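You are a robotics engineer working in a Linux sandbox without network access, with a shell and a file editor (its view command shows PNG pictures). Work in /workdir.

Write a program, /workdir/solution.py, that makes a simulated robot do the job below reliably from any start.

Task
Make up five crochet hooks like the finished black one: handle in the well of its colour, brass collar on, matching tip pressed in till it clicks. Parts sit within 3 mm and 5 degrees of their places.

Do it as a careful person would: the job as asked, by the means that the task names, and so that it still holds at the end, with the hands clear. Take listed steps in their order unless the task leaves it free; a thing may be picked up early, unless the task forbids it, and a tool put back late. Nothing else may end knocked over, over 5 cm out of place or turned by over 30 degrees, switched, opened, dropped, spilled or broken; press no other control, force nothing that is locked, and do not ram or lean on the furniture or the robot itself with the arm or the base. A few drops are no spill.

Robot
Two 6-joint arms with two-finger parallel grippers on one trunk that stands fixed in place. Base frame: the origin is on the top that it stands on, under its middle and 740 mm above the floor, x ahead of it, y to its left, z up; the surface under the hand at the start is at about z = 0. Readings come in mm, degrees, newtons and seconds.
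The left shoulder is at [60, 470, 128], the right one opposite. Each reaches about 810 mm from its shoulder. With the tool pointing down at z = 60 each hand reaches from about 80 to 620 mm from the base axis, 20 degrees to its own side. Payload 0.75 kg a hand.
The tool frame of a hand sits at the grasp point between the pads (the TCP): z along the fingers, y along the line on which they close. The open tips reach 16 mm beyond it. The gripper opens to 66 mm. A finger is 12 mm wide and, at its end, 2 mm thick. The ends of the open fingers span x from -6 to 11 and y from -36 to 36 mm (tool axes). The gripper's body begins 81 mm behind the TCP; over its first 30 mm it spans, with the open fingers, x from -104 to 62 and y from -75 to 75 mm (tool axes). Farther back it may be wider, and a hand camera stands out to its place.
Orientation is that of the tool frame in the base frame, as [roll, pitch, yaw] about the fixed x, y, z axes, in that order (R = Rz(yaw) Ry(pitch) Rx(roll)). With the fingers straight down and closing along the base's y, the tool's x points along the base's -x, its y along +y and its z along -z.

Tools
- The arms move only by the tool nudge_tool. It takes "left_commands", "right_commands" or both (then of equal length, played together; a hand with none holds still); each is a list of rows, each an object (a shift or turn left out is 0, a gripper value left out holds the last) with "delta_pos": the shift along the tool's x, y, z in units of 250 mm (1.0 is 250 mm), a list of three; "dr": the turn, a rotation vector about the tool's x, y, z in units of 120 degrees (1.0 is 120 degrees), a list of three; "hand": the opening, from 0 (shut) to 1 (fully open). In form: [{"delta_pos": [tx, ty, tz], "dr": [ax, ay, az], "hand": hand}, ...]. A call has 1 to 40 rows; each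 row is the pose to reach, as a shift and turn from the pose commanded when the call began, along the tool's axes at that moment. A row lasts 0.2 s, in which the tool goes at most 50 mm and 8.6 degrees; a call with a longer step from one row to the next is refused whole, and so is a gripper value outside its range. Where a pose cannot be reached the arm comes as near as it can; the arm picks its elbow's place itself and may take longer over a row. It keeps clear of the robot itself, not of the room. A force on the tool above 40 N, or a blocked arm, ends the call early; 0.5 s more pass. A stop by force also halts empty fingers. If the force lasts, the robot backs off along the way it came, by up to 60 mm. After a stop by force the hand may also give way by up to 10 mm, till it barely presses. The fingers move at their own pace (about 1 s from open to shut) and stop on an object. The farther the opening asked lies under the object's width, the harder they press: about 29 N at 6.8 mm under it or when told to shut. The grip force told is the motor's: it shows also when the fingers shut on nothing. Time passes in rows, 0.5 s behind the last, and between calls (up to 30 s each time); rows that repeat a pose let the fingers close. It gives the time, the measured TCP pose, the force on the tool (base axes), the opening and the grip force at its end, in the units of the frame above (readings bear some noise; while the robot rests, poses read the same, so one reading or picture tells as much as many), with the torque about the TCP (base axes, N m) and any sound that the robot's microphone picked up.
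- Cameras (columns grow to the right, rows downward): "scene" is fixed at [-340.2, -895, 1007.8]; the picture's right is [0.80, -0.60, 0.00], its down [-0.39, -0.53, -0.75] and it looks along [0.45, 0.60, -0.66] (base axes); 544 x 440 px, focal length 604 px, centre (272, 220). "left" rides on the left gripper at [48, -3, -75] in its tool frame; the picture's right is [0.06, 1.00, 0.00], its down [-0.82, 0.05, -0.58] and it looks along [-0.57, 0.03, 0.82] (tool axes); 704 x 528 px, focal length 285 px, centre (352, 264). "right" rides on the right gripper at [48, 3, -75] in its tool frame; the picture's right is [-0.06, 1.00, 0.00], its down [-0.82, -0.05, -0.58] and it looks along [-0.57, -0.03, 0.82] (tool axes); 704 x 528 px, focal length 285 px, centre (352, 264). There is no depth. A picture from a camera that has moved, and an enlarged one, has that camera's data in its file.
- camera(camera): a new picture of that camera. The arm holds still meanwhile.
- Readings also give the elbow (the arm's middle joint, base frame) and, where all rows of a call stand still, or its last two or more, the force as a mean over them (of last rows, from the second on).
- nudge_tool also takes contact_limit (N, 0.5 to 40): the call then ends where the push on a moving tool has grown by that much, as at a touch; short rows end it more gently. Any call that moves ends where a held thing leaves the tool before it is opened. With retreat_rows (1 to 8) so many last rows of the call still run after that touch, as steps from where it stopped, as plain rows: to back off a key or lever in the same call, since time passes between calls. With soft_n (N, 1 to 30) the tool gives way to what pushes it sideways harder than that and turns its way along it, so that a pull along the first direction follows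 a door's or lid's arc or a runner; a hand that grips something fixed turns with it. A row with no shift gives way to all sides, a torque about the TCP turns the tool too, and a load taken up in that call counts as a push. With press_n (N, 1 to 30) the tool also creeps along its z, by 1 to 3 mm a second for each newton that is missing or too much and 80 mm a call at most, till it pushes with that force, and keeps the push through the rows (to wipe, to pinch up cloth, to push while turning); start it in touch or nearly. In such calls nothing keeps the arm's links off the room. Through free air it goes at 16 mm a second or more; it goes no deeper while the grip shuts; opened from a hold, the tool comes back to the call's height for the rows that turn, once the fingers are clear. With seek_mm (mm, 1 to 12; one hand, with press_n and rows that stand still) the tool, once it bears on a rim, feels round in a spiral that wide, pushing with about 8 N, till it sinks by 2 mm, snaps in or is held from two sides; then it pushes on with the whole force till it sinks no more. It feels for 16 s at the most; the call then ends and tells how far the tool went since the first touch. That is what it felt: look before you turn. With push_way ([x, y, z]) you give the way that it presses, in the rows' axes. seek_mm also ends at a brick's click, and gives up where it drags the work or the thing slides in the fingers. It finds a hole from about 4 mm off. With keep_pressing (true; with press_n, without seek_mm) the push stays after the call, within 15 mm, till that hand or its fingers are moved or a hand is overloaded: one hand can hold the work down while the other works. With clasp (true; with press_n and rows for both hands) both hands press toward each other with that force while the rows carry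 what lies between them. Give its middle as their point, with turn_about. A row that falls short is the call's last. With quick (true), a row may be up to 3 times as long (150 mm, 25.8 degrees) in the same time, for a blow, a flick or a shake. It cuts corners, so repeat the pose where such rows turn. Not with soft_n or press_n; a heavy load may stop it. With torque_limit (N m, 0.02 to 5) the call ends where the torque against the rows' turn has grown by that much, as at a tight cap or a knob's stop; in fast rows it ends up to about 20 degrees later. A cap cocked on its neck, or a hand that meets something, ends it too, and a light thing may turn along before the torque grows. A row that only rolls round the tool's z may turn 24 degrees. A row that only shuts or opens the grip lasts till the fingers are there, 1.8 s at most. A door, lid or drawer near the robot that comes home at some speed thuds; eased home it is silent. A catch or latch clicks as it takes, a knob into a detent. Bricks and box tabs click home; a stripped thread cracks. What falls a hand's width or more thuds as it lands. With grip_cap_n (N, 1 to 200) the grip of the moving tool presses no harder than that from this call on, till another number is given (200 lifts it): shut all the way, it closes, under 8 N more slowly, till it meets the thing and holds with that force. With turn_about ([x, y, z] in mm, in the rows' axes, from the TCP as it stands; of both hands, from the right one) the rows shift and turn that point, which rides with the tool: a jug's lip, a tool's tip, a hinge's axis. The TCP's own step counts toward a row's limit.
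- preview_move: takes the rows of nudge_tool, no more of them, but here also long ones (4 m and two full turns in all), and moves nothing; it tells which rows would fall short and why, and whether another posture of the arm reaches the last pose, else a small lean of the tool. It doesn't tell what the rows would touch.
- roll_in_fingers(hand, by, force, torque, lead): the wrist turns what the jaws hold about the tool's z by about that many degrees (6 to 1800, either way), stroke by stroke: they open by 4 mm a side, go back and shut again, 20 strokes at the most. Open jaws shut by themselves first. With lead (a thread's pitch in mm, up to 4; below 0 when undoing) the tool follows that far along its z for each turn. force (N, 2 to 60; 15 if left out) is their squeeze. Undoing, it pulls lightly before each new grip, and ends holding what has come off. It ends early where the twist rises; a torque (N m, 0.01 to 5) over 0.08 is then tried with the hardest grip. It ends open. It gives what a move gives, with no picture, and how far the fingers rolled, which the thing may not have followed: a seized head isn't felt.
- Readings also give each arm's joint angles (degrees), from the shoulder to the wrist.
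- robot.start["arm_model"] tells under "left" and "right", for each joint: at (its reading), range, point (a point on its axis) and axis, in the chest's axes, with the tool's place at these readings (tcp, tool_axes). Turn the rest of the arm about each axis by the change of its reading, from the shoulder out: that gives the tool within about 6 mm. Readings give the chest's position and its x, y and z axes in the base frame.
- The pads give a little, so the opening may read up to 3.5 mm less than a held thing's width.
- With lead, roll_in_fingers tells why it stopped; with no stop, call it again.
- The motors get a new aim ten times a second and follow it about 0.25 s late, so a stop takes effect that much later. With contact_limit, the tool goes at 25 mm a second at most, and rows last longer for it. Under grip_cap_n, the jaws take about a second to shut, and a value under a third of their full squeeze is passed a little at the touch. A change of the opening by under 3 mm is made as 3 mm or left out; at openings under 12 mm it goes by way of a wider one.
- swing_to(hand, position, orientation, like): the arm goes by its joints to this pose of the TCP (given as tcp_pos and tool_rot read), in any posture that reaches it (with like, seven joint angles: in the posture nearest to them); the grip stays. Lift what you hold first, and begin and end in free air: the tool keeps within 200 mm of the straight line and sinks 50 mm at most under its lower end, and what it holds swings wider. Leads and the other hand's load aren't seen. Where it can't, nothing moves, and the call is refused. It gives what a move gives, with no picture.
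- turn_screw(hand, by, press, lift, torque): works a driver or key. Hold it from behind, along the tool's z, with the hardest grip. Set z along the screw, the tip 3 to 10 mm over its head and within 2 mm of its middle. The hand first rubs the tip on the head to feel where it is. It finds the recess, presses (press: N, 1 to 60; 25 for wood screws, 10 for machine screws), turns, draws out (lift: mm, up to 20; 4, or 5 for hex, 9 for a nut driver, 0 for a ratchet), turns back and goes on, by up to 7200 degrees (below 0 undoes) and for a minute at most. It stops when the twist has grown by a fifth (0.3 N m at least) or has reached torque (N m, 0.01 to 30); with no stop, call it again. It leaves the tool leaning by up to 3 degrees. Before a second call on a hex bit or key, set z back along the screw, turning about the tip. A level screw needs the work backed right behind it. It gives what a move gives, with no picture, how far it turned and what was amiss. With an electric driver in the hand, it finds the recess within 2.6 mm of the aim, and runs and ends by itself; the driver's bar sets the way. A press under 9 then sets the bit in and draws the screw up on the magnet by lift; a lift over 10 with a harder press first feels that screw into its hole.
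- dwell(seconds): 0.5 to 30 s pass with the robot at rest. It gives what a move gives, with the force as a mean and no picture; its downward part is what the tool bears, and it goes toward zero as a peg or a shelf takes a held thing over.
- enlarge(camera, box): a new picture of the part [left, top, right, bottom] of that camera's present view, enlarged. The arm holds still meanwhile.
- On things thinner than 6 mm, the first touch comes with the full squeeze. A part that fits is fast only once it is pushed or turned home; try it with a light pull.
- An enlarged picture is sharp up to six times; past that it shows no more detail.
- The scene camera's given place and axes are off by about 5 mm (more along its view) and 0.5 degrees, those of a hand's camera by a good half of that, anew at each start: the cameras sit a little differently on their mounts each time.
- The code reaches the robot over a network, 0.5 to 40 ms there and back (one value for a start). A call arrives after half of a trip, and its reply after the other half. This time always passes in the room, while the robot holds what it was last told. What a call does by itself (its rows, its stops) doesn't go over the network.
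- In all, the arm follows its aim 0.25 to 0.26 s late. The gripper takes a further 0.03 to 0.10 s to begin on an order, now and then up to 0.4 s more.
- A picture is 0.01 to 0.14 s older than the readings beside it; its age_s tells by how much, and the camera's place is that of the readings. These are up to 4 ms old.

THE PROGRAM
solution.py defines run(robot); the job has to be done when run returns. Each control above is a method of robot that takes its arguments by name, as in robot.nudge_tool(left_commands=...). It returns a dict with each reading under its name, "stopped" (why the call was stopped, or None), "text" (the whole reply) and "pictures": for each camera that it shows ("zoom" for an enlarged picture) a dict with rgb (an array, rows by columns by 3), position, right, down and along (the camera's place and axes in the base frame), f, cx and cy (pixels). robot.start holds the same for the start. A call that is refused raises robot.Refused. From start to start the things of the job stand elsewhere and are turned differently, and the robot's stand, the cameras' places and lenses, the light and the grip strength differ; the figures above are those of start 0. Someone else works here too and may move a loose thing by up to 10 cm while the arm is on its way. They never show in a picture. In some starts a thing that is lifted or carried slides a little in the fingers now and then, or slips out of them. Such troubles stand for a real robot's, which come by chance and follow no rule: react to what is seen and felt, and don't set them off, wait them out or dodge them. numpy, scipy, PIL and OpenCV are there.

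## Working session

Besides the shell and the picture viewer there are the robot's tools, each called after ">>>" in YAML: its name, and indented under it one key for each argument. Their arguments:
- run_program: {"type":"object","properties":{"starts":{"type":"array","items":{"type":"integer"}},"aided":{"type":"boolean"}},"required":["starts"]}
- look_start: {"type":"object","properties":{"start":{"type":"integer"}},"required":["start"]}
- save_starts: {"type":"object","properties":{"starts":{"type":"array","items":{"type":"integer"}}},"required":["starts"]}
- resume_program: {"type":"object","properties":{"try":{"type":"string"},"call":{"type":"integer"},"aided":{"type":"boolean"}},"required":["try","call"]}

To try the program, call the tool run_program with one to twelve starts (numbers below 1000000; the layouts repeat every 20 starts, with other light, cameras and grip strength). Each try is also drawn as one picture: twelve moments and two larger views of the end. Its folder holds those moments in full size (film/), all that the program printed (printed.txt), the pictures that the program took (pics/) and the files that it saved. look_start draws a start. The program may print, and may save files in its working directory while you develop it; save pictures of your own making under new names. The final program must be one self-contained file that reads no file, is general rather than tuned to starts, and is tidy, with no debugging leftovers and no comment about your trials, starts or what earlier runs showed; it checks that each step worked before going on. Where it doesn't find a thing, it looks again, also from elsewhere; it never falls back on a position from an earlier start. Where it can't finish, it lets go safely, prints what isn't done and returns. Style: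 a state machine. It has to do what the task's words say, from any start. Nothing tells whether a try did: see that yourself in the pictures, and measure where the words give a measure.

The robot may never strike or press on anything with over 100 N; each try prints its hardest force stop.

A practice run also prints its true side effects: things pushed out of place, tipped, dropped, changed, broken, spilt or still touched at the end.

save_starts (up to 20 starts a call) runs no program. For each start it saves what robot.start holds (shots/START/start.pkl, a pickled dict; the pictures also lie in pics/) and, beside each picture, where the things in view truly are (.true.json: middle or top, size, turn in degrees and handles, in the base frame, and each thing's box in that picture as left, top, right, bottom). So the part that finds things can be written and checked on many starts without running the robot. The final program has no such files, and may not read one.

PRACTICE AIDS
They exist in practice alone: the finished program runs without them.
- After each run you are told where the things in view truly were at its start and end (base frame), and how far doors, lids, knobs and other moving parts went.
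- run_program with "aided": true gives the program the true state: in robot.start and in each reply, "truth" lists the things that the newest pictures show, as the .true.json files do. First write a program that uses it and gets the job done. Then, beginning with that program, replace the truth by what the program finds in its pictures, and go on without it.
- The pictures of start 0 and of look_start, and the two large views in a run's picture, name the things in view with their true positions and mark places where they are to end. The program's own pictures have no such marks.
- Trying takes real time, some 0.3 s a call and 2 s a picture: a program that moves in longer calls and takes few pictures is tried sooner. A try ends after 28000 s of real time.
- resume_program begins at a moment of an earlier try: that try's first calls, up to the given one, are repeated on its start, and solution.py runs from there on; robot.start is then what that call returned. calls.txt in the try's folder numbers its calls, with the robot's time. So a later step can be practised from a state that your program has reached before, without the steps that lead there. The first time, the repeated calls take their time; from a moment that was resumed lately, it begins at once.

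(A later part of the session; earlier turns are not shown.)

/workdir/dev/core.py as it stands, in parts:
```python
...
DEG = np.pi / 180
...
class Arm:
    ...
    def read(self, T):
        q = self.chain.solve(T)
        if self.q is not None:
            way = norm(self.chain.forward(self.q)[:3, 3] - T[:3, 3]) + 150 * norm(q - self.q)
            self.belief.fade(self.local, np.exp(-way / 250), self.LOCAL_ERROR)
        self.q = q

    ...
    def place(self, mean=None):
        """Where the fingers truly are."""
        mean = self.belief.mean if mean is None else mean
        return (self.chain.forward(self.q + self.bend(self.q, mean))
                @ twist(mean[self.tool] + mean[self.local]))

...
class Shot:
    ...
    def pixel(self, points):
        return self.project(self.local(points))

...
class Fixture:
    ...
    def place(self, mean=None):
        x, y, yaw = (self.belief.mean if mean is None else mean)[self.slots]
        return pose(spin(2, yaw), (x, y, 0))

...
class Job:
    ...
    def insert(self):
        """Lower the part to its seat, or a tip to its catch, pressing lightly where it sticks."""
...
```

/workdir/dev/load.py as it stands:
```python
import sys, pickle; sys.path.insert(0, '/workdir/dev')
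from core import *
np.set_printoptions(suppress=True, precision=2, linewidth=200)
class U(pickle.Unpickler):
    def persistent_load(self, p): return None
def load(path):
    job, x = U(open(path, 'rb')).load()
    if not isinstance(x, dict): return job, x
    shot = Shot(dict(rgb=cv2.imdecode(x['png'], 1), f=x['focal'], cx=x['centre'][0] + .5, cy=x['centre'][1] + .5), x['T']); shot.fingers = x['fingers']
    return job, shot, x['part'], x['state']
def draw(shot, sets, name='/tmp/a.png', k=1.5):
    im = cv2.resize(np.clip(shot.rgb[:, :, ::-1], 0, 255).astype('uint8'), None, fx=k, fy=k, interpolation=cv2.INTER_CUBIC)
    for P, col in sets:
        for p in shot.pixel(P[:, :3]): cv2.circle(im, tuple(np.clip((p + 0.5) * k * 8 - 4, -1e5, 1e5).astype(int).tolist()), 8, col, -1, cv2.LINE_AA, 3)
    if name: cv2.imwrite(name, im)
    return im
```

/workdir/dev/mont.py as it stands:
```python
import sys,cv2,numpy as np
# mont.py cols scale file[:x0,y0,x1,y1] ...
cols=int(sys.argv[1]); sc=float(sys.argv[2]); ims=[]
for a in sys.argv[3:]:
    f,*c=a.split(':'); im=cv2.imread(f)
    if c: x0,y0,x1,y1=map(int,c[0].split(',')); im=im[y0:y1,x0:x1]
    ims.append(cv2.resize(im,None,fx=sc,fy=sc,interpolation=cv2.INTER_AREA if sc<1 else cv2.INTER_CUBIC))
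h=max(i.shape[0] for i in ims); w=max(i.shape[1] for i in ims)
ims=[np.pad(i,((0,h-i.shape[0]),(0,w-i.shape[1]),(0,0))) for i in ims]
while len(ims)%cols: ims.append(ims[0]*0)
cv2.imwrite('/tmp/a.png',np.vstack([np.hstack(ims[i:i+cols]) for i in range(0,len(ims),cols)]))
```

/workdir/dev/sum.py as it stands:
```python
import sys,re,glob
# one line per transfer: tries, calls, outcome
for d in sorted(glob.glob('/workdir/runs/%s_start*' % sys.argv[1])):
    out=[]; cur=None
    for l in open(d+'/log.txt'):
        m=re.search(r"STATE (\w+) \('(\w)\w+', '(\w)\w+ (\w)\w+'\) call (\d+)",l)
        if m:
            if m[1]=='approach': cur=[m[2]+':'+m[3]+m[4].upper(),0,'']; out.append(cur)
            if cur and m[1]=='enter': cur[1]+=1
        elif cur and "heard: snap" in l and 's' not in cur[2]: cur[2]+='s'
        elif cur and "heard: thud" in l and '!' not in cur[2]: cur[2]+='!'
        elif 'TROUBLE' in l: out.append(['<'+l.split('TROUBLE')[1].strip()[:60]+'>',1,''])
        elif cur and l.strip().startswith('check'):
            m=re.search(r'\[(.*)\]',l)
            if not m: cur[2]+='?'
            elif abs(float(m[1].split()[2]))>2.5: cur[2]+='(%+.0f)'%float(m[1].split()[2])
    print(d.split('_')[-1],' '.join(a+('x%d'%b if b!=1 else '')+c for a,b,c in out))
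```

>>> run_program:
  starts: [5,6,7,8,11,13,14,15]
  aided: true

```text
start 5: the program ran to its end; ended at 912 s after 701 calls; force stops 0; side effects: none; picture: runs/023_start5/film.png
truly, at the start (base frame, mm): hook stand middle [321.0, -259.0, 20.0], turned 151.0 degrees; hook handle middle [376.0, 102.0, 57.0], turned -110.0 degrees; brass collar middle [268.0, -423.0, 25.0], turned -100.0 degrees; hook handle middle [302.0, 161.0, 57.0], turned -110.0 degrees; brass collar middle [260.0, -470.0, 25.0], turned -100.0 degrees; hook handle middle [261.0, 48.0, 57.0], turned -110.0 degrees; brass collar middle [252.0, -517.0, 25.0], turned -100.0 degrees; hook handle middle [356.0, 45.0, 57.0], turned -110.0 degrees; brass collar middle [244.0, -565.0, 25.0], turned -100.0 degrees; hook handle middle [281.0, 104.0, 57.0], turned -110.0 degrees; brass collar middle [236.0, -612.0, 25.0], turned -100.0 degrees; hook tip middle [316.0, -528.0, 46.0], turned -100.0 degrees; hook tip middle [364.0, -572.0, 46.0], turned -100.0 degrees; hook tip middle [304.0, -597.0, 46.0], turned -100.0 degrees; hook tip middle [328.0, -459.0, 46.0], turned -100.0 degrees; hook tip middle [376.0, -503.0, 46.0], turned -100.0 degrees
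truly, at the end (base frame, mm): hook stand middle [321.0, -259.0, 20.0], turned 151.0 degrees; hook handle middle [420.0, -328.0, 62.0], turned -120.0 degrees; brass collar middle [378.0, -305.0, 107.0], turned -67.0 degrees; hook handle middle [378.0, -305.0, 62.0], turned -134.0 degrees; brass collar middle [336.0, -281.0, 107.0], turned -58.0 degrees; hook handle middle [336.0, -281.0, 62.0], turned -127.0 degrees; brass collar middle [420.0, -328.0, 107.0], turned -32.0 degrees; hook handle middle [294.0, -258.0, 62.0], turned -127.0 degrees; brass collar middle [252.0, -234.0, 107.0], turned -59.0 degrees; hook handle middle [252.0, -234.0, 62.0], turned -56.0 degrees; brass collar middle [295.0, -258.0, 107.0], turned -27.0 degrees; hook tip middle [420.0, -328.0, 140.0], turned 150.0 degrees; hook tip middle [378.0, -305.0, 140.0], turned 150.0 degrees; hook tip middle [336.0, -281.0, 140.0], turned 180.0 degrees; hook tip middle [294.0, -257.0, 140.0], turned 151.0 degrees; hook tip middle [252.0, -234.0, 140.0], turned 150.0 degrees
approach: the green handle is not where it was

start 6: the program ran to its end; ended at 1085 s after 848 calls; force stops 0; side effects: none; picture: runs/023_start6/film.png
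truly, at the start (base frame, mm): hook stand middle [261.0, -242.0, 20.0], turned -167.0 degrees; hook handle middle [373.0, 103.0, 57.0], turned -78.0 degrees; brass collar middle [285.0, -427.0, 25.0], turned -102.0 degrees; hook handle middle [279.0, 114.0, 57.0], turned -78.0 degrees; brass collar middle [275.0, -474.0, 25.0], turned -102.0 degrees; hook handle middle [303.0, -3.0, 57.0], turned -78.0 degrees; brass collar middle [264.0, -521.0, 25.0], turned -102.0 degrees; hook handle middle [385.0, 45.0, 57.0], turned -78.0 degrees; brass collar middle [254.0, -567.0, 25.0], turned -102.0 degrees; hook handle middle [291.0, 55.0, 57.0], turned -78.0 degrees; brass collar middle [244.0, -614.0, 25.0], turned -102.0 degrees; hook tip middle [328.0, -534.0, 46.0], turned -102.0 degrees; hook tip middle [374.0, -580.0, 46.0], turned -102.0 degrees; hook tip middle [313.0, -603.0, 46.0], turned -102.0 degrees; hook tip middle [343.0, -466.0, 46.0], turned -102.0 degrees; hook tip middle [389.0, -511.0, 46.0], turned -102.0 degrees
truly, at the end (base frame, mm): hook stand middle [261.0, -242.0, 20.0], turned -167.0 degrees; hook handle middle [380.0, -226.0, 62.0], turned -79.0 degrees; brass collar middle [380.0, -226.0, 107.0], turned -35.0 degrees; hook handle middle [334.0, -237.0, 62.0], turned -91.0 degrees; brass collar middle [333.0, -237.0, 107.0], turned -13.0 degrees; hook handle middle [287.0, -248.0, 62.0], turned -65.0 degrees; brass collar middle [287.0, -248.0, 107.0], turned 31.0 degrees; hook handle middle [240.0, -259.0, 62.0], turned -79.0 degrees; hook tip middle [380.0, -226.0, 140.0], turned -167.0 degrees; hook tip middle [334.0, -237.0, 140.0], turned -167.0 degrees; hook tip middle [287.0, -248.0, 140.0], turned -167.0 degrees; hook tip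 board middle [317.0, -532.0, 10.0], turned -102.0 degrees; finished crochet hook middle [147.0, -281.0, 95.0], turned -167.0 degrees

start 7: the program ran to its end; ended at 908 s after 656 calls; force stops 0; side effects: none; picture: runs/023_start7/film.png
truly, at the start (base frame, mm): hook stand middle [309.0, -94.0, 20.0], turned 163.0 degrees; hook handle middle [358.0, 180.0, 57.0], turned -79.0 degrees; brass collar middle [264.0, -322.0, 25.0], turned -84.0 degrees; hook handle middle [264.0, 193.0, 57.0], turned -79.0 degrees; brass collar middle [269.0, -369.0, 25.0], turned -84.0 degrees; hook handle middle [287.0, 75.0, 57.0], turned -79.0 degrees; brass collar middle [274.0, -417.0, 25.0], turned -84.0 degrees; hook handle middle [369.0, 121.0, 57.0], turned -79.0 degrees; brass collar middle [279.0, -465.0, 25.0], turned -84.0 degrees; hook handle middle [275.0, 134.0, 57.0], turned -79.0 degrees; brass collar middle [285.0, -512.0, 25.0], turned -84.0 degrees; hook tip middle [339.0, -410.0, 46.0], turned -84.0 degrees; hook tip middle [397.0, -439.0, 46.0], turned -84.0 degrees; hook tip middle [346.0, -480.0, 46.0], turned -84.0 degrees; hook tip middle [331.0, -340.0, 46.0], turned -84.0 degrees; hook tip middle [390.0, -369.0, 46.0], turned -84.0 degrees
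truly, at the end (base frame, mm): hook stand middle [309.0, -94.0, 20.0], turned 163.0 degrees; hook handle middle [420.0, -141.0, 62.0], turned -97.0 degrees; brass collar middle [283.0, -99.0, 107.0], turned -54.0 degrees; hook handle middle [374.0, -127.0, 62.0], turned -116.0 degrees; brass collar middle [328.0, -113.0, 107.0], turned -54.0 degrees; hook handle middle [328.0, -113.0, 62.0], turned -79.0 degrees; brass collar middle [420.0, -141.0, 107.0], turned -42.0 degrees; hook handle middle [283.0, -99.0, 62.0], turned -97.0 degrees; brass collar middle [374.0, -127.0, 107.0], turned -26.0 degrees; hook handle middle [237.0, -84.0, 62.0], turned -12.0 degrees; brass collar middle [236.0, -85.0, 107.0], turned -56.0 degrees; hook tip middle [420.0, -142.0, 140.0], turned 162.0 degrees; hook tip middle [374.0, -127.0, 140.0], turned 164.0 degrees; hook tip middle [328.0, -113.0, 140.0], turned 162.0 degrees; hook tip middle [283.0, -99.0, 140.0], turned 161.0 degrees; hook tip middle [237.0, -84.0, 140.0], turned 163.0 degrees

start 8: the program ran to its end; ended at 553 s after 370 calls; force stops 0; side effects: none; picture: runs/023_start8/film.png
truly, at the start (base frame, mm): hook stand middle [330.0, -154.0, 20.0], turned 165.0 degrees; hook handle middle [367.0, 193.0, 57.0], turned -102.0 degrees; brass collar middle [270.0, -313.0, 25.0], turned -93.0 degrees; hook handle middle [286.0, 241.0, 57.0], turned -102.0 degrees; brass collar middle [268.0, -361.0, 25.0], turned -93.0 degrees; hook handle middle [261.0, 124.0, 57.0], turned -102.0 degrees; brass collar middle [265.0, -409.0, 25.0], turned -93.0 degrees; hook handle middle [355.0, 134.0, 57.0], turned -102.0 degrees; brass collar middle [263.0, -456.0, 25.0], turned -93.0 degrees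; hook handle middle [273.0, 182.0, 57.0], turned -102.0 degrees; brass collar middle [260.0, -504.0, 25.0], turned -93.0 degrees; hook tip middle [330.0, -412.0, 46.0], turned -93.0 degrees; hook tip middle [383.0, -450.0, 46.0], turned -93.0 degrees; hook tip middle [326.0, -482.0, 46.0], turned -93.0 degrees; hook tip middle [334.0, -342.0, 46.0], turned -93.0 degrees; hook tip middle [387.0, -380.0, 46.0], turned -93.0 degrees
truly, at the end (base frame, mm): hook stand middle [330.0, -154.0, 20.0], turned 166.0 degrees; hook handle middle [443.0, -196.0, 62.0], turned -144.0 degrees; hook handle middle [397.0, -184.0, 62.0], turned -160.0 degrees; brass collar middle [268.0, -361.0, 25.0], turned -93.0 degrees; hook handle middle [350.0, -172.0, 62.0], turned -116.0 degrees; brass collar middle [265.0, -409.0, 25.0], turned -93.0 degrees; hook handle middle [304.0, -160.0, 62.0], turned 108.0 degrees; brass collar middle [303.0, -160.0, 107.0], turned -33.0 degrees; hook handle middle [258.0, -148.0, 62.0], turned 20.0 degrees; brass collar middle [350.0, -172.0, 107.0], turned -16.0 degrees; hook tip middle [330.0, -412.0, 46.0], turned -93.0 degrees; hook tip middle [383.0, -450.0, 46.0], turned -93.0 degrees; hook tip middle [326.0, -482.0, 46.0], turned -93.0 degrees; hook tip middle [334.0, -342.0, 46.0], turned -93.0 degrees; hook tip middle [387.0, -380.0, 46.0], turned -93.0 degrees; hook tip board middle [320.0, -411.0, 10.0], turned -93.0 degrees
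choose: no arm can take a collar to its place
choose: no arm can take a collar to its place
choose: no arm can take a collar to its place
choose: no arm can take a collar to its place
choose: no arm can take a collar to its place
choose: no arm can take a collar to its place
choose: no arm can take a collar to its place
not done: the collar of the red hook
not done: the tip of the red hook
not done: the collar of the yellow hook
not done: the tip of the yellow hook
not done: the tip of the green hook
not done: the tip of the blue hook
not done: the tip of the purple hook

start 11: the program ran to its end; ended at 276 s after 178 calls; force stops 0; side effects: none; picture: runs/023_start11/film.png
truly, at the start (base frame, mm): hook stand middle [360.0, -91.0, 20.0], turned 148.0 degrees; hook handle middle [381.0, 194.0, 57.0], turned -94.0 degrees; brass collar middle [265.0, -338.0, 25.0], turned -96.0 degrees; hook handle middle [294.0, 231.0, 57.0], turned -94.0 degrees; brass collar middle [260.0, -386.0, 25.0], turned -96.0 degrees; hook handle middle [285.0, 111.0, 57.0], turned -94.0 degrees; brass collar middle [255.0, -434.0, 25.0], turned -96.0 degrees; hook handle middle [377.0, 134.0, 57.0], turned -94.0 degrees; brass collar middle [251.0, -482.0, 25.0], turned -96.0 degrees; hook handle middle [289.0, 171.0, 57.0], turned -94.0 degrees; brass collar middle [246.0, -529.0, 25.0], turned -96.0 degrees; hook tip middle [320.0, -441.0, 46.0], turned -96.0 degrees; hook tip middle [371.0, -481.0, 46.0], turned -96.0 degrees; hook tip middle [313.0, -510.0, 46.0], turned -96.0 degrees; hook tip middle [327.0, -371.0, 46.0], turned -96.0 degrees; hook tip middle [378.0, -412.0, 46.0], turned -96.0 degrees
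truly, at the end (base frame, mm): hook stand middle [360.0, -91.0, 20.0], turned 148.0 degrees; hook handle middle [381.0, 194.0, 57.0], turned -94.0 degrees; brass collar middle [265.0, -338.0, 25.0], turned -96.0 degrees; hook handle middle [294.0, 231.0, 57.0], turned -94.0 degrees; brass collar middle [260.0, -386.0, 25.0], turned -96.0 degrees; hook handle middle [374.0, -114.0, 62.0], turned -124.0 degrees; brass collar middle [255.0, -434.0, 25.0], turned -96.0 degrees; hook handle middle [334.0, -88.0, 62.0], turned -133.0 degrees; brass collar middle [251.0, -482.0, 25.0], turned -96.0 degrees; hook handle middle [289.0, 171.0, 57.0], turned -94.0 degrees; brass collar middle [246.0, -529.0, 25.0], turned -96.0 degrees; hook tip middle [320.0, -441.0, 46.0], turned -96.0 degrees; hook tip middle [371.0, -481.0, 46.0], turned -96.0 degrees; hook tip middle [313.0, -510.0, 46.0], turned -96.0 degrees; hook tip middle [327.0, -371.0, 46.0], turned -96.0 degrees; hook tip middle [378.0, -412.0, 46.0], turned -96.0 degrees
release: out of reach
approach: no clear way
approach: no clear way
approach: no clear way
approach: no clear way
approach: no clear way
approach: no clear way
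finish: no clear way

start 13: the program ran to its end; ended at 1354 s after 1028 calls; force stops 0; side effects: hook tip red is still touched; picture: runs/023_start13/film.png
truly, at the start (base frame, mm): hook stand middle [270.0, -129.0, 20.0], turned -128.0 degrees; hook handle middle [394.0, 206.0, 57.0], turned -91.0 degrees; brass collar middle [263.0, -335.0, 25.0], turned -86.0 degrees; hook handle middle [304.0, 238.0, 57.0], turned -91.0 degrees; brass collar middle [267.0, -383.0, 25.0], turned -86.0 degrees; hook handle middle [302.0, 118.0, 57.0], turned -91.0 degrees; brass collar middle [270.0, -431.0, 25.0], turned -86.0 degrees; hook handle middle [393.0, 146.0, 57.0], turned -91.0 degrees; brass collar middle [274.0, -479.0, 25.0], turned -86.0 degrees; hook handle middle [303.0, 178.0, 57.0], turned -91.0 degrees; brass collar middle [278.0, -527.0, 25.0], turned -86.0 degrees; hook tip middle [335.0, -426.0, 46.0], turned -86.0 degrees; hook tip middle [393.0, -457.0, 46.0], turned -86.0 degrees; hook tip middle [341.0, -496.0, 46.0], turned -86.0 degrees; hook tip middle [330.0, -356.0, 46.0], turned -86.0 degrees; hook tip middle [387.0, -387.0, 46.0], turned -86.0 degrees
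truly, at the end (base frame, mm): hook stand middle [270.0, -129.0, 20.0], turned -128.0 degrees; hook handle middle [322.0, -518.0, 181.0], turned -93.0 degrees; brass collar middle [264.0, -155.0, 107.0], turned -80.0 degrees; hook handle middle [324.0, -80.0, 62.0], turned -127.0 degrees; brass collar middle [293.0, -118.0, 107.0], turned -1.0 degrees; hook handle middle [293.0, -118.0, 62.0], turned -51.0 degrees; brass collar middle [322.0, -519.0, 225.0], turned -7.0 degrees; hook handle middle [264.0, -155.0, 62.0], turned -174.0 degrees; brass collar middle [324.0, -80.0, 107.0], turned 26.0 degrees; hook handle middle [234.0, -193.0, 62.0], turned 92.0 degrees; brass collar middle [234.0, -192.0, 107.0], turned 13.0 degrees; hook tip middle [323.0, -519.0, 259.0], turned -104.0 degrees; hook tip middle [324.0, -80.0, 140.0], turned -128.0 degrees; hook tip middle [293.0, -118.0, 140.0], turned -129.0 degrees; hook tip middle [264.0, -155.0, 140.0], turned -130.0 degrees; hook tip middle [234.0, -193.0, 140.0], turned -128.0 degrees
approach: the brass collar is not where it was
release: out of reach
line_up: cannot see the red handle
line_up: cannot see the red handle
line_up: cannot see the red handle
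line_up: cannot see the red handle
line_up: cannot see the red handle
not done: the tip of the red hook

start 14: the program ran to its end; ended at 988 s after 743 calls; force stops 0; side effects: none; picture: runs/023_start14/film.png
truly, at the start (base frame, mm): hook stand middle [327.0, -84.0, 20.0], turned 26.0 degrees; hook handle middle [386.0, 202.0, 57.0], turned -88.0 degrees; brass collar middle [268.0, -306.0, 25.0], turned -94.0 degrees; hook handle middle [295.0, 228.0, 57.0], turned -88.0 degrees; brass collar middle [265.0, -354.0, 25.0], turned -94.0 degrees; hook handle middle [299.0, 108.0, 57.0], turned -88.0 degrees; brass collar middle [263.0, -402.0, 25.0], turned -94.0 degrees; hook handle middle [388.0, 142.0, 57.0], turned -88.0 degrees; brass collar middle [260.0, -450.0, 25.0], turned -94.0 degrees; hook handle middle [297.0, 168.0, 57.0], turned -88.0 degrees; brass collar middle [257.0, -498.0, 25.0], turned -94.0 degrees; hook tip middle [327.0, -406.0, 46.0], turned -94.0 degrees; hook tip middle [380.0, -444.0, 46.0], turned -94.0 degrees; hook tip middle [323.0, -476.0, 46.0], turned -94.0 degrees; hook tip middle [332.0, -336.0, 46.0], turned -94.0 degrees; hook tip middle [384.0, -374.0, 46.0], turned -94.0 degrees
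truly, at the end (base frame, mm): hook stand middle [327.0, -84.0, 20.0], turned 26.0 degrees; hook handle middle [214.0, -127.0, 62.0], turned -108.0 degrees; brass collar middle [386.0, -41.0, 107.0], turned -43.0 degrees; hook handle middle [257.0, -105.0, 62.0], turned -105.0 degrees; brass collar middle [342.0, -62.0, 107.0], turned -15.0 degrees; hook handle middle [300.0, -84.0, 62.0], turned -93.0 degrees; brass collar middle [215.0, -127.0, 107.0], turned -15.0 degrees; hook handle middle [343.0, -63.0, 62.0], turned -105.0 degrees; brass collar middle [257.0, -105.0, 107.0], turned 8.0 degrees; hook handle middle [386.0, -41.0, 62.0], turned -62.0 degrees; brass collar middle [300.0, -84.0, 107.0], turned 44.0 degrees; hook tip middle [214.0, -126.0, 140.0], turned 26.0 degrees; hook tip middle [257.0, -105.0, 140.0], turned 25.0 degrees; hook tip middle [300.0, -84.0, 140.0], turned 25.0 degrees; hook tip middle [343.0, -62.0, 140.0], turned 29.0 degrees; hook tip middle [386.0, -41.0, 140.0], turned 26.0 degrees
approach: the brass collar is not where it was
line_up: cannot see the blue handle

start 15: the program ran to its end; ended at 1092 s after 831 calls; force stops 0; side effects: none; picture: runs/023_start15/film.png
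truly, at the start (base frame, mm): hook stand middle [293.0, -60.0, 20.0], turned 2.0 degrees; hook handle middle [385.0, 202.0, 57.0], turned -95.0 degrees; brass collar middle [268.0, -314.0, 25.0], turned -90.0 degrees; hook handle middle [298.0, 239.0, 57.0], turned -95.0 degrees; brass collar middle [268.0, -362.0, 25.0], turned -90.0 degrees; hook handle middle [288.0, 119.0, 57.0], turned -95.0 degrees; brass collar middle [267.0, -410.0, 25.0], turned -90.0 degrees; hook handle middle [380.0, 142.0, 57.0], turned -95.0 degrees; brass collar middle [267.0, -458.0, 25.0], turned -90.0 degrees; hook handle middle [293.0, 179.0, 57.0], turned -95.0 degrees; brass collar middle [267.0, -506.0, 25.0], turned -90.0 degrees; hook tip middle [332.0, -410.0, 46.0], turned -90.0 degrees; hook tip middle [387.0, -446.0, 46.0], turned -90.0 degrees; hook tip middle [332.0, -480.0, 46.0], turned -90.0 degrees; hook tip middle [333.0, -340.0, 46.0], turned -90.0 degrees; hook tip middle [388.0, -376.0, 46.0], turned -90.0 degrees
truly, at the end (base frame, mm): hook stand middle [293.0, -60.0, 20.0], turned 2.0 degrees; hook handle middle [172.0, -52.0, 62.0], turned -141.0 degrees; brass collar middle [316.0, -47.0, 107.0], turned -50.0 degrees; hook handle middle [220.0, -50.0, 62.0], turned -155.0 degrees; brass collar middle [220.0, -50.0, 107.0], turned -43.0 degrees; hook handle middle [269.0, -49.0, 62.0], turned -92.0 degrees; brass collar middle [269.0, -49.0, 107.0], turned -32.0 degrees; hook handle middle [316.0, -47.0, 62.0], turned -105.0 degrees; brass collar middle [364.0, -47.0, 107.0], turned -50.0 degrees; hook handle middle [364.0, -46.0, 62.0], turned -94.0 degrees; brass collar middle [173.0, -52.0, 107.0], turned -6.0 degrees; hook tip middle [173.0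, -52.0, 140.0], turned -2.0 degrees; hook tip middle [220.0, -50.0, 140.0], turned 0.0 degrees; hook tip middle [269.0, -49.0, 140.0], turned 1.0 degrees; hook tip middle [316.0, -47.0, 140.0], turned 4.0 degrees; hook tip middle [364.0, -46.0, 140.0], turned 5.0 degrees
line_up: cannot see the blue handle
```

```bash
cd /workdir; python3 dev/sum.py 023 | cut -c1-520
```

```text
start11 r:gH l:bHx7 <out of reach> r:bHx0 <no clear way> r:bHx0 <no clear way> r:bHx0 <no clear way> r:bHx0 <no clear way> r:bHx0 <no clear way> r:bHx0 <no clear way> <no clear way>
start13 l:rH l:yH r:gH l:bH l:pH r:pH r:bCx9 r:bCx0 <the brass collar is not where it was> r:bCx4 r:bCx9(-5) r:bCx2 r:bCx6 r:pTs r:bTx4s r:gTs r:yTx2s r:rTx9s <out of reach> r:rTx0 <cannot see the red handle> <cannot see the red handle> <cannot see the red handle> <cannot see the red handle> <cannot see the red handle>
start14 l:bH l:yH l:gHx2 l:rH l:pH r:bC r:bCx3 r:bC r:bCx4 r:bCx0 <the brass collar is not where it was> r:bC(-3) r:pTs r:bTx6s <cannot see the blue handle> r:gTx2s r:yTs r:rTs
start15 l:rH l:yHx2 l:gH l:bH l:pHx2 r:bCx2 r:bC r:bC r:bC(-5) r:bC(-4) r:pTx12s r:bTx13s <cannot see the blue handle> r:gTs r:yTx3s r:rTs
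start5 r:gHx0 <the green handle is not where it was> r:gH r:bH r:pH r:rH l:yH r:yHx2 r:bC(-5) r:bC r:bCx3 r:bCx4 r:bC(-4) r:pTs r:bTx2s r:gTs r:yTs r:rTx3s
start6 r:gH r:pH r:bH r:yH l:rH r:rH r:bC r:bCx7(-4) r:bCx7(-4) r:bCx4 r:bCx7 r:pTs r:bTs r:gTx2s r:yTs r:rTx4s
start7 r:gH l:bH r:pH l:rH r:rH l:yH r:yH r:bC(-4) r:bC r:bC r:bC r:bC(-4) r:pTs r:bTx2s r:gTs r:yTx3s r:rTs
start8 r:gH r:bH l:rH r:rH l:yH r:yH r:pH r:bC r:bC r:bC <no arm can take a collar to its place> <no arm can take a collar to its place> <no arm can take a collar to its place> <no arm can take a collar to its place> <no arm can take a collar to its place> <no arm can take a collar to its place> <no arm can take a collar to its place>
```

```bash
cd /workdir; cat > dev/ent.py <<'EOF'
import sys,re
f,pat,nth=sys.argv[1],sys.argv[2],int(sys.argv[3]) if len(sys.argv)>3 else 0
k=-1;row=[]
for l in open('/workdir/runs/%s/log.txt'%f):
    if 'STATE approach' in l: on=pat in l; k+=on
    if 'STATE' in l or 'held' in l or 'TROUBLE' in l:
        if row: print('   ',' '.join(row)); row=[]
    if k!=nth or not on: continue
    if 'STATE' in l and ('line_up' in l or 'insert' in l): print(l.split()[1],l.split()[-1])
    if l.strip().startswith('held'): print('  ',l.strip())
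    if l.strip().startswith('fit') and 'handle' in l and 'handle' not in pat: print('  ',l.strip()[:110])
    if l.strip().startswith(('left','pressed')):
        v=re.search(r'\[(.*?)\]',l)[1].split(); row.append('(%.1f %.1f|%.1f)'%tuple(map(float,v)))
EOF
python3 dev/ent.py 023_start15 "purple tip"; python3 dev/ent.py 023_start6 "collar" 1
```

```text
   held purple tip [ 1.94 -0.06 10.92] [-0.2  -0.   -0.98]
line_up 384
   held purple tip [ 2.35 -0.07 12.16] [-0.2  -0.   -0.98]
   fit v0386.jpg purple handle share 1.0 8 bias -0.1 [ 0.   -0.01 -0.02] [0.1  0.04 0.  ]
   held purple tip [ 2.35 -0.07 12.16] [-0.2  -0.   -0.98]
   fit v0389.jpg purple handle share 1.0 15 bias -0.07 [ 0.04 -0.   -0.03] [-0.    0.07  0.  ]
    (0.7 -0.6|13.7) (0.8 -0.3|9.1) (0.0 -0.1|8.7) (-0.3 -0.5|8.6)
    (-0.2 0.1|11.8) (0.5 0.3|9.5) (0.5 0.4|9.4)
    (-0.1 -1.0|16.0) (-0.8 -1.6|9.4) (-0.1 -0.4|8.9) (0.7 0.2|9.1)
line_up 418
   held purple tip [ 2.35 -0.07 12.16] [-0.2  -0.   -0.98]
   fit v0420.jpg purple handle share 0.92 13 bias -0.11 [ 0.   -0.04 -0.04] [0.24 0.05 0.  ]
   held purple tip [ 2.35 -0.07 12.16] [-0.2  -0.   -0.98]
   fit v0423.jpg purple handle share 0.88 17 bias -0.12 [ 0.02  0.   -0.06] [ 0.24  0.07 -0.  ]
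    (-0.2 -0.9|13.6) (0.1 0.0|8.7) (0.0 -0.2|8.7) (0.0 -0.1|8.7)
    (0.5 0.3|13.8) (0.8 0.3|9.7) (-0.7 -0.0|9.2) (-0.9 -0.3|9.2)
    (0.4 -0.1|14.1) (1.1 -0.4|9.5) (1.1 -0.3|9.1) (1.2 -0.2|9.0)
line_up 453
   held purple tip [ 2.35 -0.07 12.16] [-0.2  -0.   -0.98]
   fit v0455.jpg purple handle share 0.92 13 bias -0.03 [ 0.01 -0.02 -0.02] [0.14 0.04 0.  ]
   held purple tip [ 2.35 -0.07 12.16] [-0.2  -0.   -0.98]
   fit v0459.jpg purple handle share 0.94 16 bias -0.07 [-0.08  0.07 -0.05] [0.19 0.12 0.  ]
    (-0.1 0.2|12.4) (-0.9 0.8|9.7) (-0.5 0.0|9.6)
    (-0.1 -0.4|14.0) (0.0 -1.0|9.7) (-0.2 -1.2|9.6) (-0.2 -1.2|9.4)
    (0.8 0.0|12.2) (0.6 -0.4|9.4) (2.0 1.5|9.3)
line_up 481
   held purple tip [ 2.35 -0.07 12.16] [-0.2  -0.   -0.98]
   fit v0483.jpg purple handle share 0.92 13 bias -0.12 [ 0.   -0.06 -0.04] [ 0.44 -0.03 -0.  ]
   held purple tip [ 2.35 -0.07 12.16] [-0.2  -0.   -0.98]
   fit v0487.jpg purple handle share 0.88 16 bias -0.06 [ 0.1  -0.09 -0.04] [ 0.33 -0.02 -0.  ]
    (-1.2 -0.0|13.4) (-1.7 -0.0|11.5) (-1.3 0.0|11.5)
    (0.3 -1.1|12.8) (-0.0 -0.6|8.9) (0.1 -0.6|8.8) (0.1 -0.5|8.6)
    (-0.0 1.3|14.1) (0.8 0.9|8.7) (0.7 0.7|8.5)
insert 511
    (0.6 0.8|8.0) (0.2 0.0|6.0) (0.6 1.2|5.8) (1.1 1.9|5.5) (0.2 0.4|3.9)
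    (-0.5 -0.5|3.6) (-0.4 -1.6|-0.2)
   held brass collar [ 1.98 -0.15 12.14] [ 0.01 -0.01 -1.  ]
line_up 284
   held brass collar [ 1.98 -0.15 12.14] [ 0.01 -0.01 -1.  ]
   fit v0286.jpg blue handle share 1.0 44 bias -0.0 [ 0.22 -0.15 -0.1 ] [-0.29  0.03  0.  ]
   held brass collar [ 1.98 -0.15 12.14] [ 0.01 -0.01 -1.  ]
   fit v0289.jpg blue handle share 1.0 28 bias -0.04 [ 0.04 -0.18 -0.14] [-0.43  0.07  0.  ]
    (-0.5 0.3|13.6) (0.7 -0.3|11.8) (0.4 -0.2|11.1) (-0.1 -0.1|11.0)
    (0.4 -0.4|14.8) (0.5 -0.3|14.8) (0.7 -0.1|14.1)
    (0.5 -0.2|11.3) (0.5 0.1|11.1) (0.4 -0.0|11.0)
line_up 309
   held brass collar [ 1.98 -0.15 12.14] [ 0.01 -0.01 -1.  ]
   fit v0311.jpg blue handle share 0.97 35 bias -0.15 [ 0.35 -0.07 -0.17] [-0.53  0.1   0.  ]
   held brass collar [ 1.98 -0.15 12.14] [ 0.01 -0.01 -1.  ]
   fit v0314.jpg blue handle share 1.0 29 bias -0.07 [ 0.04  0.03 -0.13] [-0.58  0.08 -0.  ]
    (0.4 0.7|13.5) (0.4 0.4|10.9) (0.4 0.5|10.8) (0.4 0.5|10.8)
    (-0.1 0.3|14.7) (-0.3 0.1|13.4) (-0.3 0.0|12.9)
    (-0.0 -0.3|14.5) (1.2 0.3|14.4) (0.7 0.3|13.7)
line_up 343
   held brass collar [ 1.98 -0.15 12.14] [ 0.01 -0.01 -1.  ]
   fit v0345.jpg blue handle share 0.98 43 bias -0.05 [ 0.06 -0.08 -0.1 ] [-0.56  0.09  0.  ]
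   held brass collar [ 1.98 -0.15 12.14] [ 0.01 -0.01 -1.  ]
   fit v0348.jpg blue handle share 1.0 38 bias -0.09 [ 0.1  -0.08 -0.19] [-0.6   0.02  0.  ]
    (-0.5 0.6|13.7) (-0.5 0.6|11.5) (-0.7 0.5|10.2) (-0.3 0.8|7.8)
insert 356
    (0.1 1.2|4.9) (-0.2 1.0|1.0)
```

```bash
cd /workdir; python3 - <<'EOF'
import sys,re; sys.path.insert(0,'dev')
from load import *
def show(run,c0,c1):
    t={}
    for l in open('runs/%s/calls.txt'%run):
        p=l.split()
        if p and p[0].isdigit(): t[int(p[0])]=float(p[1])
    for m in pickle.load(open('runs/%s/moves.pkl'%run,'rb')):
        if t[c0]<m['t']<=t[c1]+.01:
            w=(m['via'][-1]-m['q0'])/DEG; g=(m['q1']-m['q0'])/DEG
            print('%6.1f j2 want %5.2f got %5.2f lag %5.2f | j3 %5.2f %5.2f j5 %5.2f %5.2f | load %.1f Fz %5.1f r %.0f'%(m['t'],w[1],g[1],(m['q1']-m['c1'])[1]/DEG,w[2],g[2],w[4],g[4],m['load'][1],m['F'][2],abs(m['J'][2,1])))
show('023_start6',289,309); print(); show('023_start15',389,404)
EOF
```

```text
 424.1 j2 want  0.92 got  0.79 lag -0.13 | j3  1.68  1.83 j5 -2.57 -2.57 | load 3.1 Fz   4.9 r 277
 425.6 j2 want  0.98 got  1.06 lag  0.02 | j3  0.00  0.02 j5 -0.31 -0.34 | load 3.2 Fz   3.6 r 279
 426.7 j2 want  0.00 got -0.00 lag  0.02 | j3  0.00  0.04 j5  0.00 -0.04 | load 3.2 Fz   3.6 r 279
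 428.0 j2 want  0.00 got  0.01 lag  0.03 | j3  0.00  0.06 j5  0.00 -0.06 | load 3.2 Fz   5.5 r 279
 429.4 j2 want  0.46 got  0.25 lag -0.23 | j3  0.00  0.13 j5  0.00 -0.27 | load 3.2 Fz   5.3 r 279
 430.7 j2 want  0.50 got  0.13 lag -0.38 | j3  0.00  0.01 j5  0.00 -0.01 | load 3.2 Fz   5.9 r 279
 432.0 j2 want  0.49 got  0.06 lag -0.44 | j3  0.00 -0.04 j5  0.00  0.12 | load 3.2 Fz   4.8 r 279
 433.4 j2 want -0.52 got  0.00 lag  1.39 | j3 -1.11 -0.89 j5  1.63  1.39 | load 3.3 Fz  -7.8 r 279
 434.5 j2 want  0.00 got -0.05 lag  1.34 | j3  0.00 -0.04 j5  0.00  0.00 | load 3.2 Fz  -4.9 r 279
 435.8 j2 want  0.00 got -0.04 lag  1.31 | j3  0.00 -0.04 j5  0.00  0.03 | load 3.2 Fz  -5.3 r 279
 437.1 j2 want  0.00 got  0.04 lag  1.34 | j3  0.00 -0.15 j5  0.00  0.20 | load 3.3 Fz  -5.3 r 279
 438.5 j2 want  0.30 got  0.39 lag  0.08 | j3  0.00 -0.00 j5  0.00 -0.01 | load 3.3 Fz  -3.2 r 279
 439.8 j2 want  0.32 got  0.03 lag -0.26 | j3  0.00 -0.03 j5  0.00  0.01 | load 3.3 Fz   2.4 r 279
 441.1 j2 want  0.33 got  0.15 lag -0.14 | j3  0.00 -0.01 j5  0.00 -0.08 | load 3.3 Fz   2.2 r 280
 442.5 j2 want -0.31 got  0.01 lag  1.25 | j3 -0.68 -0.49 j5  0.98  0.71 | load 3.3 Fz  -8.0 r 280
 443.8 j2 want -1.51 got -0.87 lag  1.53 | j3  1.95  1.93 j5 -2.58 -2.70 | load 3.2 Fz   3.4 r 279
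 445.1 j2 want  0.55 got -0.01 lag -0.30 | j3  0.00  0.05 j5  0.00 -0.12 | load 3.2 Fz  12.5 r 279
 446.4 j2 want  0.57 got -0.02 lag -0.34 | j3  0.00  0.04 j5  0.00 -0.02 | load 3.2 Fz  12.5 r 279
 448.8 j2 want -1.75 got -1.32 lag  1.69 | j3 -4.50 -4.20 j5  6.24  6.08 | load 3.2 Fz  -8.7 r 278

 538.2 j2 want  0.00 got -0.41 lag  2.35 | j3  2.22  2.51 j5 -2.11 -2.26 | load 7.1 Fz   3.0 r 521
 539.6 j2 want  0.00 got -0.01 lag  2.35 | j3  0.49  0.70 j5 -0.71 -0.88 | load 7.1 Fz   3.2 r 522
 541.1 j2 want  0.00 got -0.32 lag  2.30 | j3  0.73  0.90 j5 -0.56 -0.77 | load 7.1 Fz   2.8 r 522
 542.5 j2 want  0.00 got -0.04 lag  2.26 | j3  0.00  0.04 j5  0.00 -0.00 | load 7.1 Fz   1.7 r 522
 543.6 j2 want  0.00 got -0.02 lag  2.24 | j3  0.00  0.01 j5  0.00  0.01 | load 7.1 Fz   1.1 r 522
 545.0 j2 want  0.00 got -0.02 lag  2.22 | j3  0.00 -0.13 j5  0.00  0.44 | load 7.0 Fz  -5.2 r 521
 546.3 j2 want  0.00 got -0.05 lag  2.17 | j3  0.59  0.03 j5 -0.96 -0.28 | load 7.0 Fz   2.8 r 521
 547.7 j2 want  0.00 got -0.05 lag  2.12 | j3  0.65  0.72 j5 -0.78 -0.93 | load 7.0 Fz   3.2 r 522
 549.0 j2 want  0.00 got -0.05 lag  2.07 | j3  0.00  0.09 j5  0.00 -0.04 | load 7.0 Fz  -2.2 r 521
 550.6 j2 want  0.73 got  0.43 lag  0.05 | j3  0.00  0.15 j5  0.00 -0.24 | load 7.1 Fz   2.5 r 522
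 551.9 j2 want  0.30 got  0.08 lag  0.11 | j3  0.00 -0.07 j5  0.00  0.14 | load 7.1 Fz   0.8 r 522
 553.3 j2 want  0.26 got  0.10 lag  0.18 | j3  0.00 -0.16 j5  0.00  0.28 | load 7.1 Fz   1.7 r 521
 554.6 j2 want -0.17 got  0.02 lag  2.70 | j3 -1.62 -1.92 j5  1.79  2.12 | load 7.1 Fz  -7.6 r 522
 556.0 j2 want  0.50 got  0.77 lag  0.62 | j3  0.00 -0.05 j5  0.00 -0.11 | load 7.1 Fz   1.1 r 523
```

```bash
cd /workdir; for r in 023_start11 023_start13; do grep -B4 -m1 "out of reach" runs/$r/log.txt | cut -c1-140;  ls runs/$r | grep "^j" | tail -12 | tr '\n' ' '; done; echo; grep -B3 -m1 "cannot see" runs/023_start15/log.txt | cut -c1-140;  grep -B3 -m1 "cannot see" runs/023_start14/log.txt | cut -c1-140; for r in 5 13 14; do grep -B40 -m1 "not where" runs/023_start$r/log.txt | grep -v "^    mv" | sed -n '/STATE approach/,$p' | cut -c1-120 | head -8; done; grep "found brass" runs/023_start8/log.txt;  grep "plan" runs/023_start8/log.txt | tail -9 | head -3; python3 - <<'EOF'
import sys; sys.path.insert(0,'dev')
from load import *
for r,t in (('023_start11',None),('023_start13',None)):
    M=pickle.load(open('runs/%s/moves.pkl'%r,'rb'))
    L=open('runs/%s/log.txt'%r).read().split('out of reach')[0]
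    import re; tt=float(re.findall(r'mv \w t (\S+)',L)[-1])
    m=[m for m in M if m['t']<=tt][-1]; print(r,m['side'],(m['q1']/DEG).round(), [l for l in L.split('\n') if 'plan' in l][-1])
EOF
```

```text
   left [-0.2   0.53  0.71] 0 [ 0.74 -2.78]
   STATE release ('left', 'blue handle') call 176
    mv l t 274.6 n 2 at [336.38 -91.93 107.43] lag [-0.01  1.96 -1.41 -0.02  1.3   0.03] F [-14.   25.5  -5.1] w 16.4 33.3   
    mv l t 275.9 n 3 at [336.97 -92.93 104.96] lag [-0.02  1.96 -0.89  0.04  0.57  0.06] F [  8.1 -14.    3.5] w 32.5 0.0   
   TROUBLE out of reach
j0023.pkl j0035.pkl j0050.pkl j0062.pkl j0076.pkl j0169.pkl j0178.pkl    pressed 8 [ 1.09 -0.05  0.74] [0.78 1.55] ['heard: snap']
   STATE release ('right', 'red tip') call 989
    mv r t 1307.5 n 3 at [362.67 -39.48 142.62] lag [-0.06  1.46  0.25  0.05  0.28  0.01] F [ -8.5 -12.5  -6.8] w 4.8 33.0   
    mv r t 1308.8 n 3 at [362.14 -39.09 142.69] lag [ 0.09  1.46  0.23 -0.17  0.29  0.05] F [2.6 3.7 0.7] w 19.7 0.1   
   TROUBLE out of reach
j0984.pkl j0991.pkl j1006.pkl j1010.pkl j1011.pkl j1014.pkl j1015.pkl j1018.pkl j1019.pkl j1022.pkl j1023.pkl j1026.pkl 
   fix right stand False 0.98 0.45 [289.55 -58.27   0.04]
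   fit v0543.jpg blue tip share 0.95 37 bias 0.14 [0.01 0.   0.01] [ 0.  0. -0.]
   held blue tip [ 1.99 -0.09 10.52] [-0.21 -0.01 -0.98]
   TROUBLE cannot see the blue handle
   fix right stand False 0.93 0.9 [332.03 -80.94   0.47]
   fit v0523.jpg blue tip share 0.97 36 bias 0.05 [ 0.01 -0.    0.01] [ 0. -0. -0.]
   held blue tip [ 1.66 -0.11  9.65] [-0.2  -0.   -0.98]
   TROUBLE cannot see the blue handle
   STATE approach ('right', 'green handle') call 12
   travel right 424.82 [72.9  46.65]
   fix right handle board False 1.0 0.3 [324.27  82.81   1.21]
   fit v0014.jpg green handle share 0.36 53 bias -0.35 [-3.11  1.14 -0.24] [ 0.91  0.61 -0.  ]
   fit v0014.jpg green handle share 0.89 57 bias 0.01 [ 0.23  0.3  -0.1 ] [ 0.14 -0.24 -0.  ]
   fit v0014.jpg green handle share 0.33 73 bias -1.59 [-0.68 -1.03 -0.19] [-0.05 -0.03 -0.  ]
   found green handle [261.05  42.29   5.9 ] [1.44]
   TROUBLE the green handle is not where it was
   STATE approach ('right', 'brass collar') call 367
   travel right 533.39 [20.13 35.27]
   fix right tip board False 1.0 1.15 [ 332.23 -427.06   -1.49]
   fit v0370.jpg brass collar share 0.0 46 bias -0.93 [0. 0. 0.] [0. 0. 0.]
   fit v0370.jpg brass collar share 0.87 30 bias -0.5 [-1.47 -1.18 -0.15] [-0.38 -0.57  0.  ]
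   found brass collar [ 323.77 -335.08   18.85] [1.08]
   TROUBLE the brass collar is not where it was
   STATE approach ('right', 'brass collar') call 409
   travel right 473.76 [22.21  4.57]
   fix right stand False 0.94 3.44 [330.87 -78.69   0.47]
   fit v0412.jpg brass collar share 0.58 12 bias 0.04 [-1.37 -0.29 -0.01] [-0.43 -0.11  0.  ]
   TROUBLE the brass collar is not where it was
   found brass collar [ 268.54 -311.34   18.92] [1.03, 1.2, 1.11, 1.05]
   found brass collar [ 256.97 -455.31   18.92] [1.03, 1.11]
   found brass collar [ 253.24 -503.24   18.94] [1.03]
   found brass collar [ 248.98 -146.78   39.03] [0.82, 0.87, 0.93]
   found brass collar [ 293.19 -159.33   39.02] [0.82, 0.87]
   plan right brass collar blue 0.01 0.0 0.0 255.0
   plan right brass collar green 0.02 0.0 345.0 255.0
   plan left brass collar yellow inf 0.0 0.0 None
023_start11 left [-62.  66.  16.  -5.  85.  12.]    plan left blue handle blue 5.3 22.0 315.0 135.0
023_start13 right [55. 50. 37. -1. 97. 60.]    plan right red tip red 2.73 0.0 35.24 120.0
```

```bash
cd /workdir; for s in 8 13 14; do grep "found brass" -B1 runs/023_start$s/log.txt | grep -v "^--" | awk '/fit/{v=$2} /found/{print v,$0}' | cut -c1-100|head -5; done; python3 - <<'EOF'
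import sys,re; sys.path.insert(0,'dev')
from load import *
ims=[]
for s in (8,13):
    L=open('runs/023_start%d/log.txt'%s).read(); v=re.search(r'fit v(\d+).jpg brass',L)[1]
    job,shot,_,_=load('runs/023_start%d/s%s.pkl'%(s,v))
    c=shot.pixel(job.world.tray.place()[:3,3]).astype(int)
    ims.append(cv2.resize(shot.rgb[max(c[1]-110,0):max(c[1]-110,0)+220,c[0]-110:c[0]+110,::-1].astype('uint8'),None,fx=3,fy=3,interpolation=cv2.INTER_CUBIC))
cv2.imwrite('/tmp/a.png',np.hstack(ims))
EOF
```

```text
v0009.jpg    found brass collar [ 268.54 -311.34   18.92] [1.03, 1.2, 1.11, 1.05]
v0009.jpg    found brass collar [ 256.97 -455.31   18.92] [1.03, 1.11]
v0009.jpg    found brass collar [ 253.24 -503.24   18.94] [1.03]
v0011.jpg    found brass collar [ 248.98 -146.78   39.03] [0.82, 0.87, 0.93]
v0011.jpg    found brass collar [ 293.19 -159.33   39.02] [0.82, 0.87]
v0008.jpg    found brass collar [ 284.69 -524.58   18.96] [1.21, 1.1, 1.04, 1.14, 1.18]
v0008.jpg    found brass collar [ 262.06 -333.45   18.91] [1.1, 1.04, 1.14, 1.18, 1.11]
v0008.jpg    found brass collar [ 267.64 -381.22   18.91] [1.1, 1.04, 1.14, 1.11, 1.03]
v0008.jpg    found brass collar [ 278.85 -476.74   18.92] [1.1, 1.04, 0.92]
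v0008.jpg    found brass collar [ 273.03 -428.99   18.92] [1.04, 0.92]
v0008.jpg    found brass collar [ 271.46 -312.29   18.93] [1.01, 1.12, 0.93, 0.97, 1.05]
v0008.jpg    found brass collar [ 269.35 -360.36   18.91] [1.01, 0.93, 0.97, 1.05]
v0008.jpg    found brass collar [ 263.05 -504.43   18.92] [1.01, 0.93, 0.97]
v0008.jpg    found brass collar [ 265.14 -456.25   18.91] [0.93, 0.97]
v0010.jpg    found brass collar [ 226.06 -132.32   38.91] [0.88, 0.81]Traceback (most recent call last):
  File "<stdin>", line 8, in <module>
cv2.error: OpenCV(4.12.0) /io/opencv/modules/imgproc/src/resize.cpp:4208: error: (-215:Assertion failed) !ssize.empty() in function 'resize'
```

View /tmp/a.png

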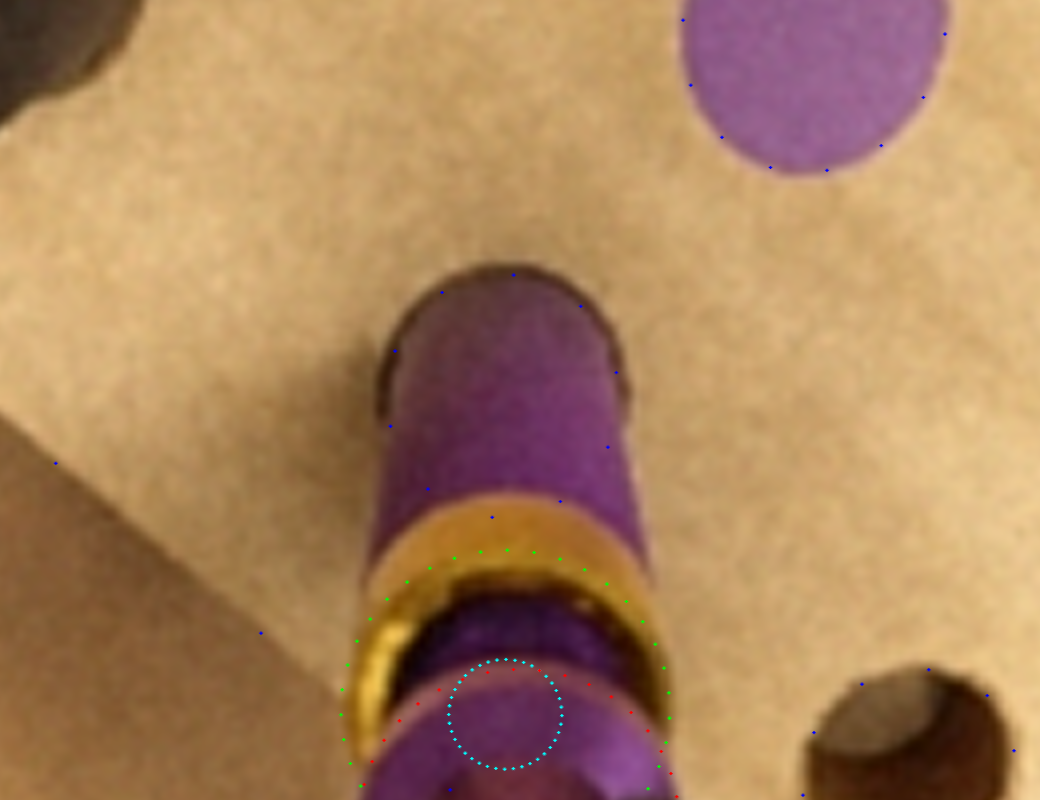

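```bash
cd /workdir; rm /tmp/a.png; python3 dev/mont.py 2 0.62 runs/023_start8/v0009.jpg runs/023_start14/v0008.jpg
```

```text
(no output)
```

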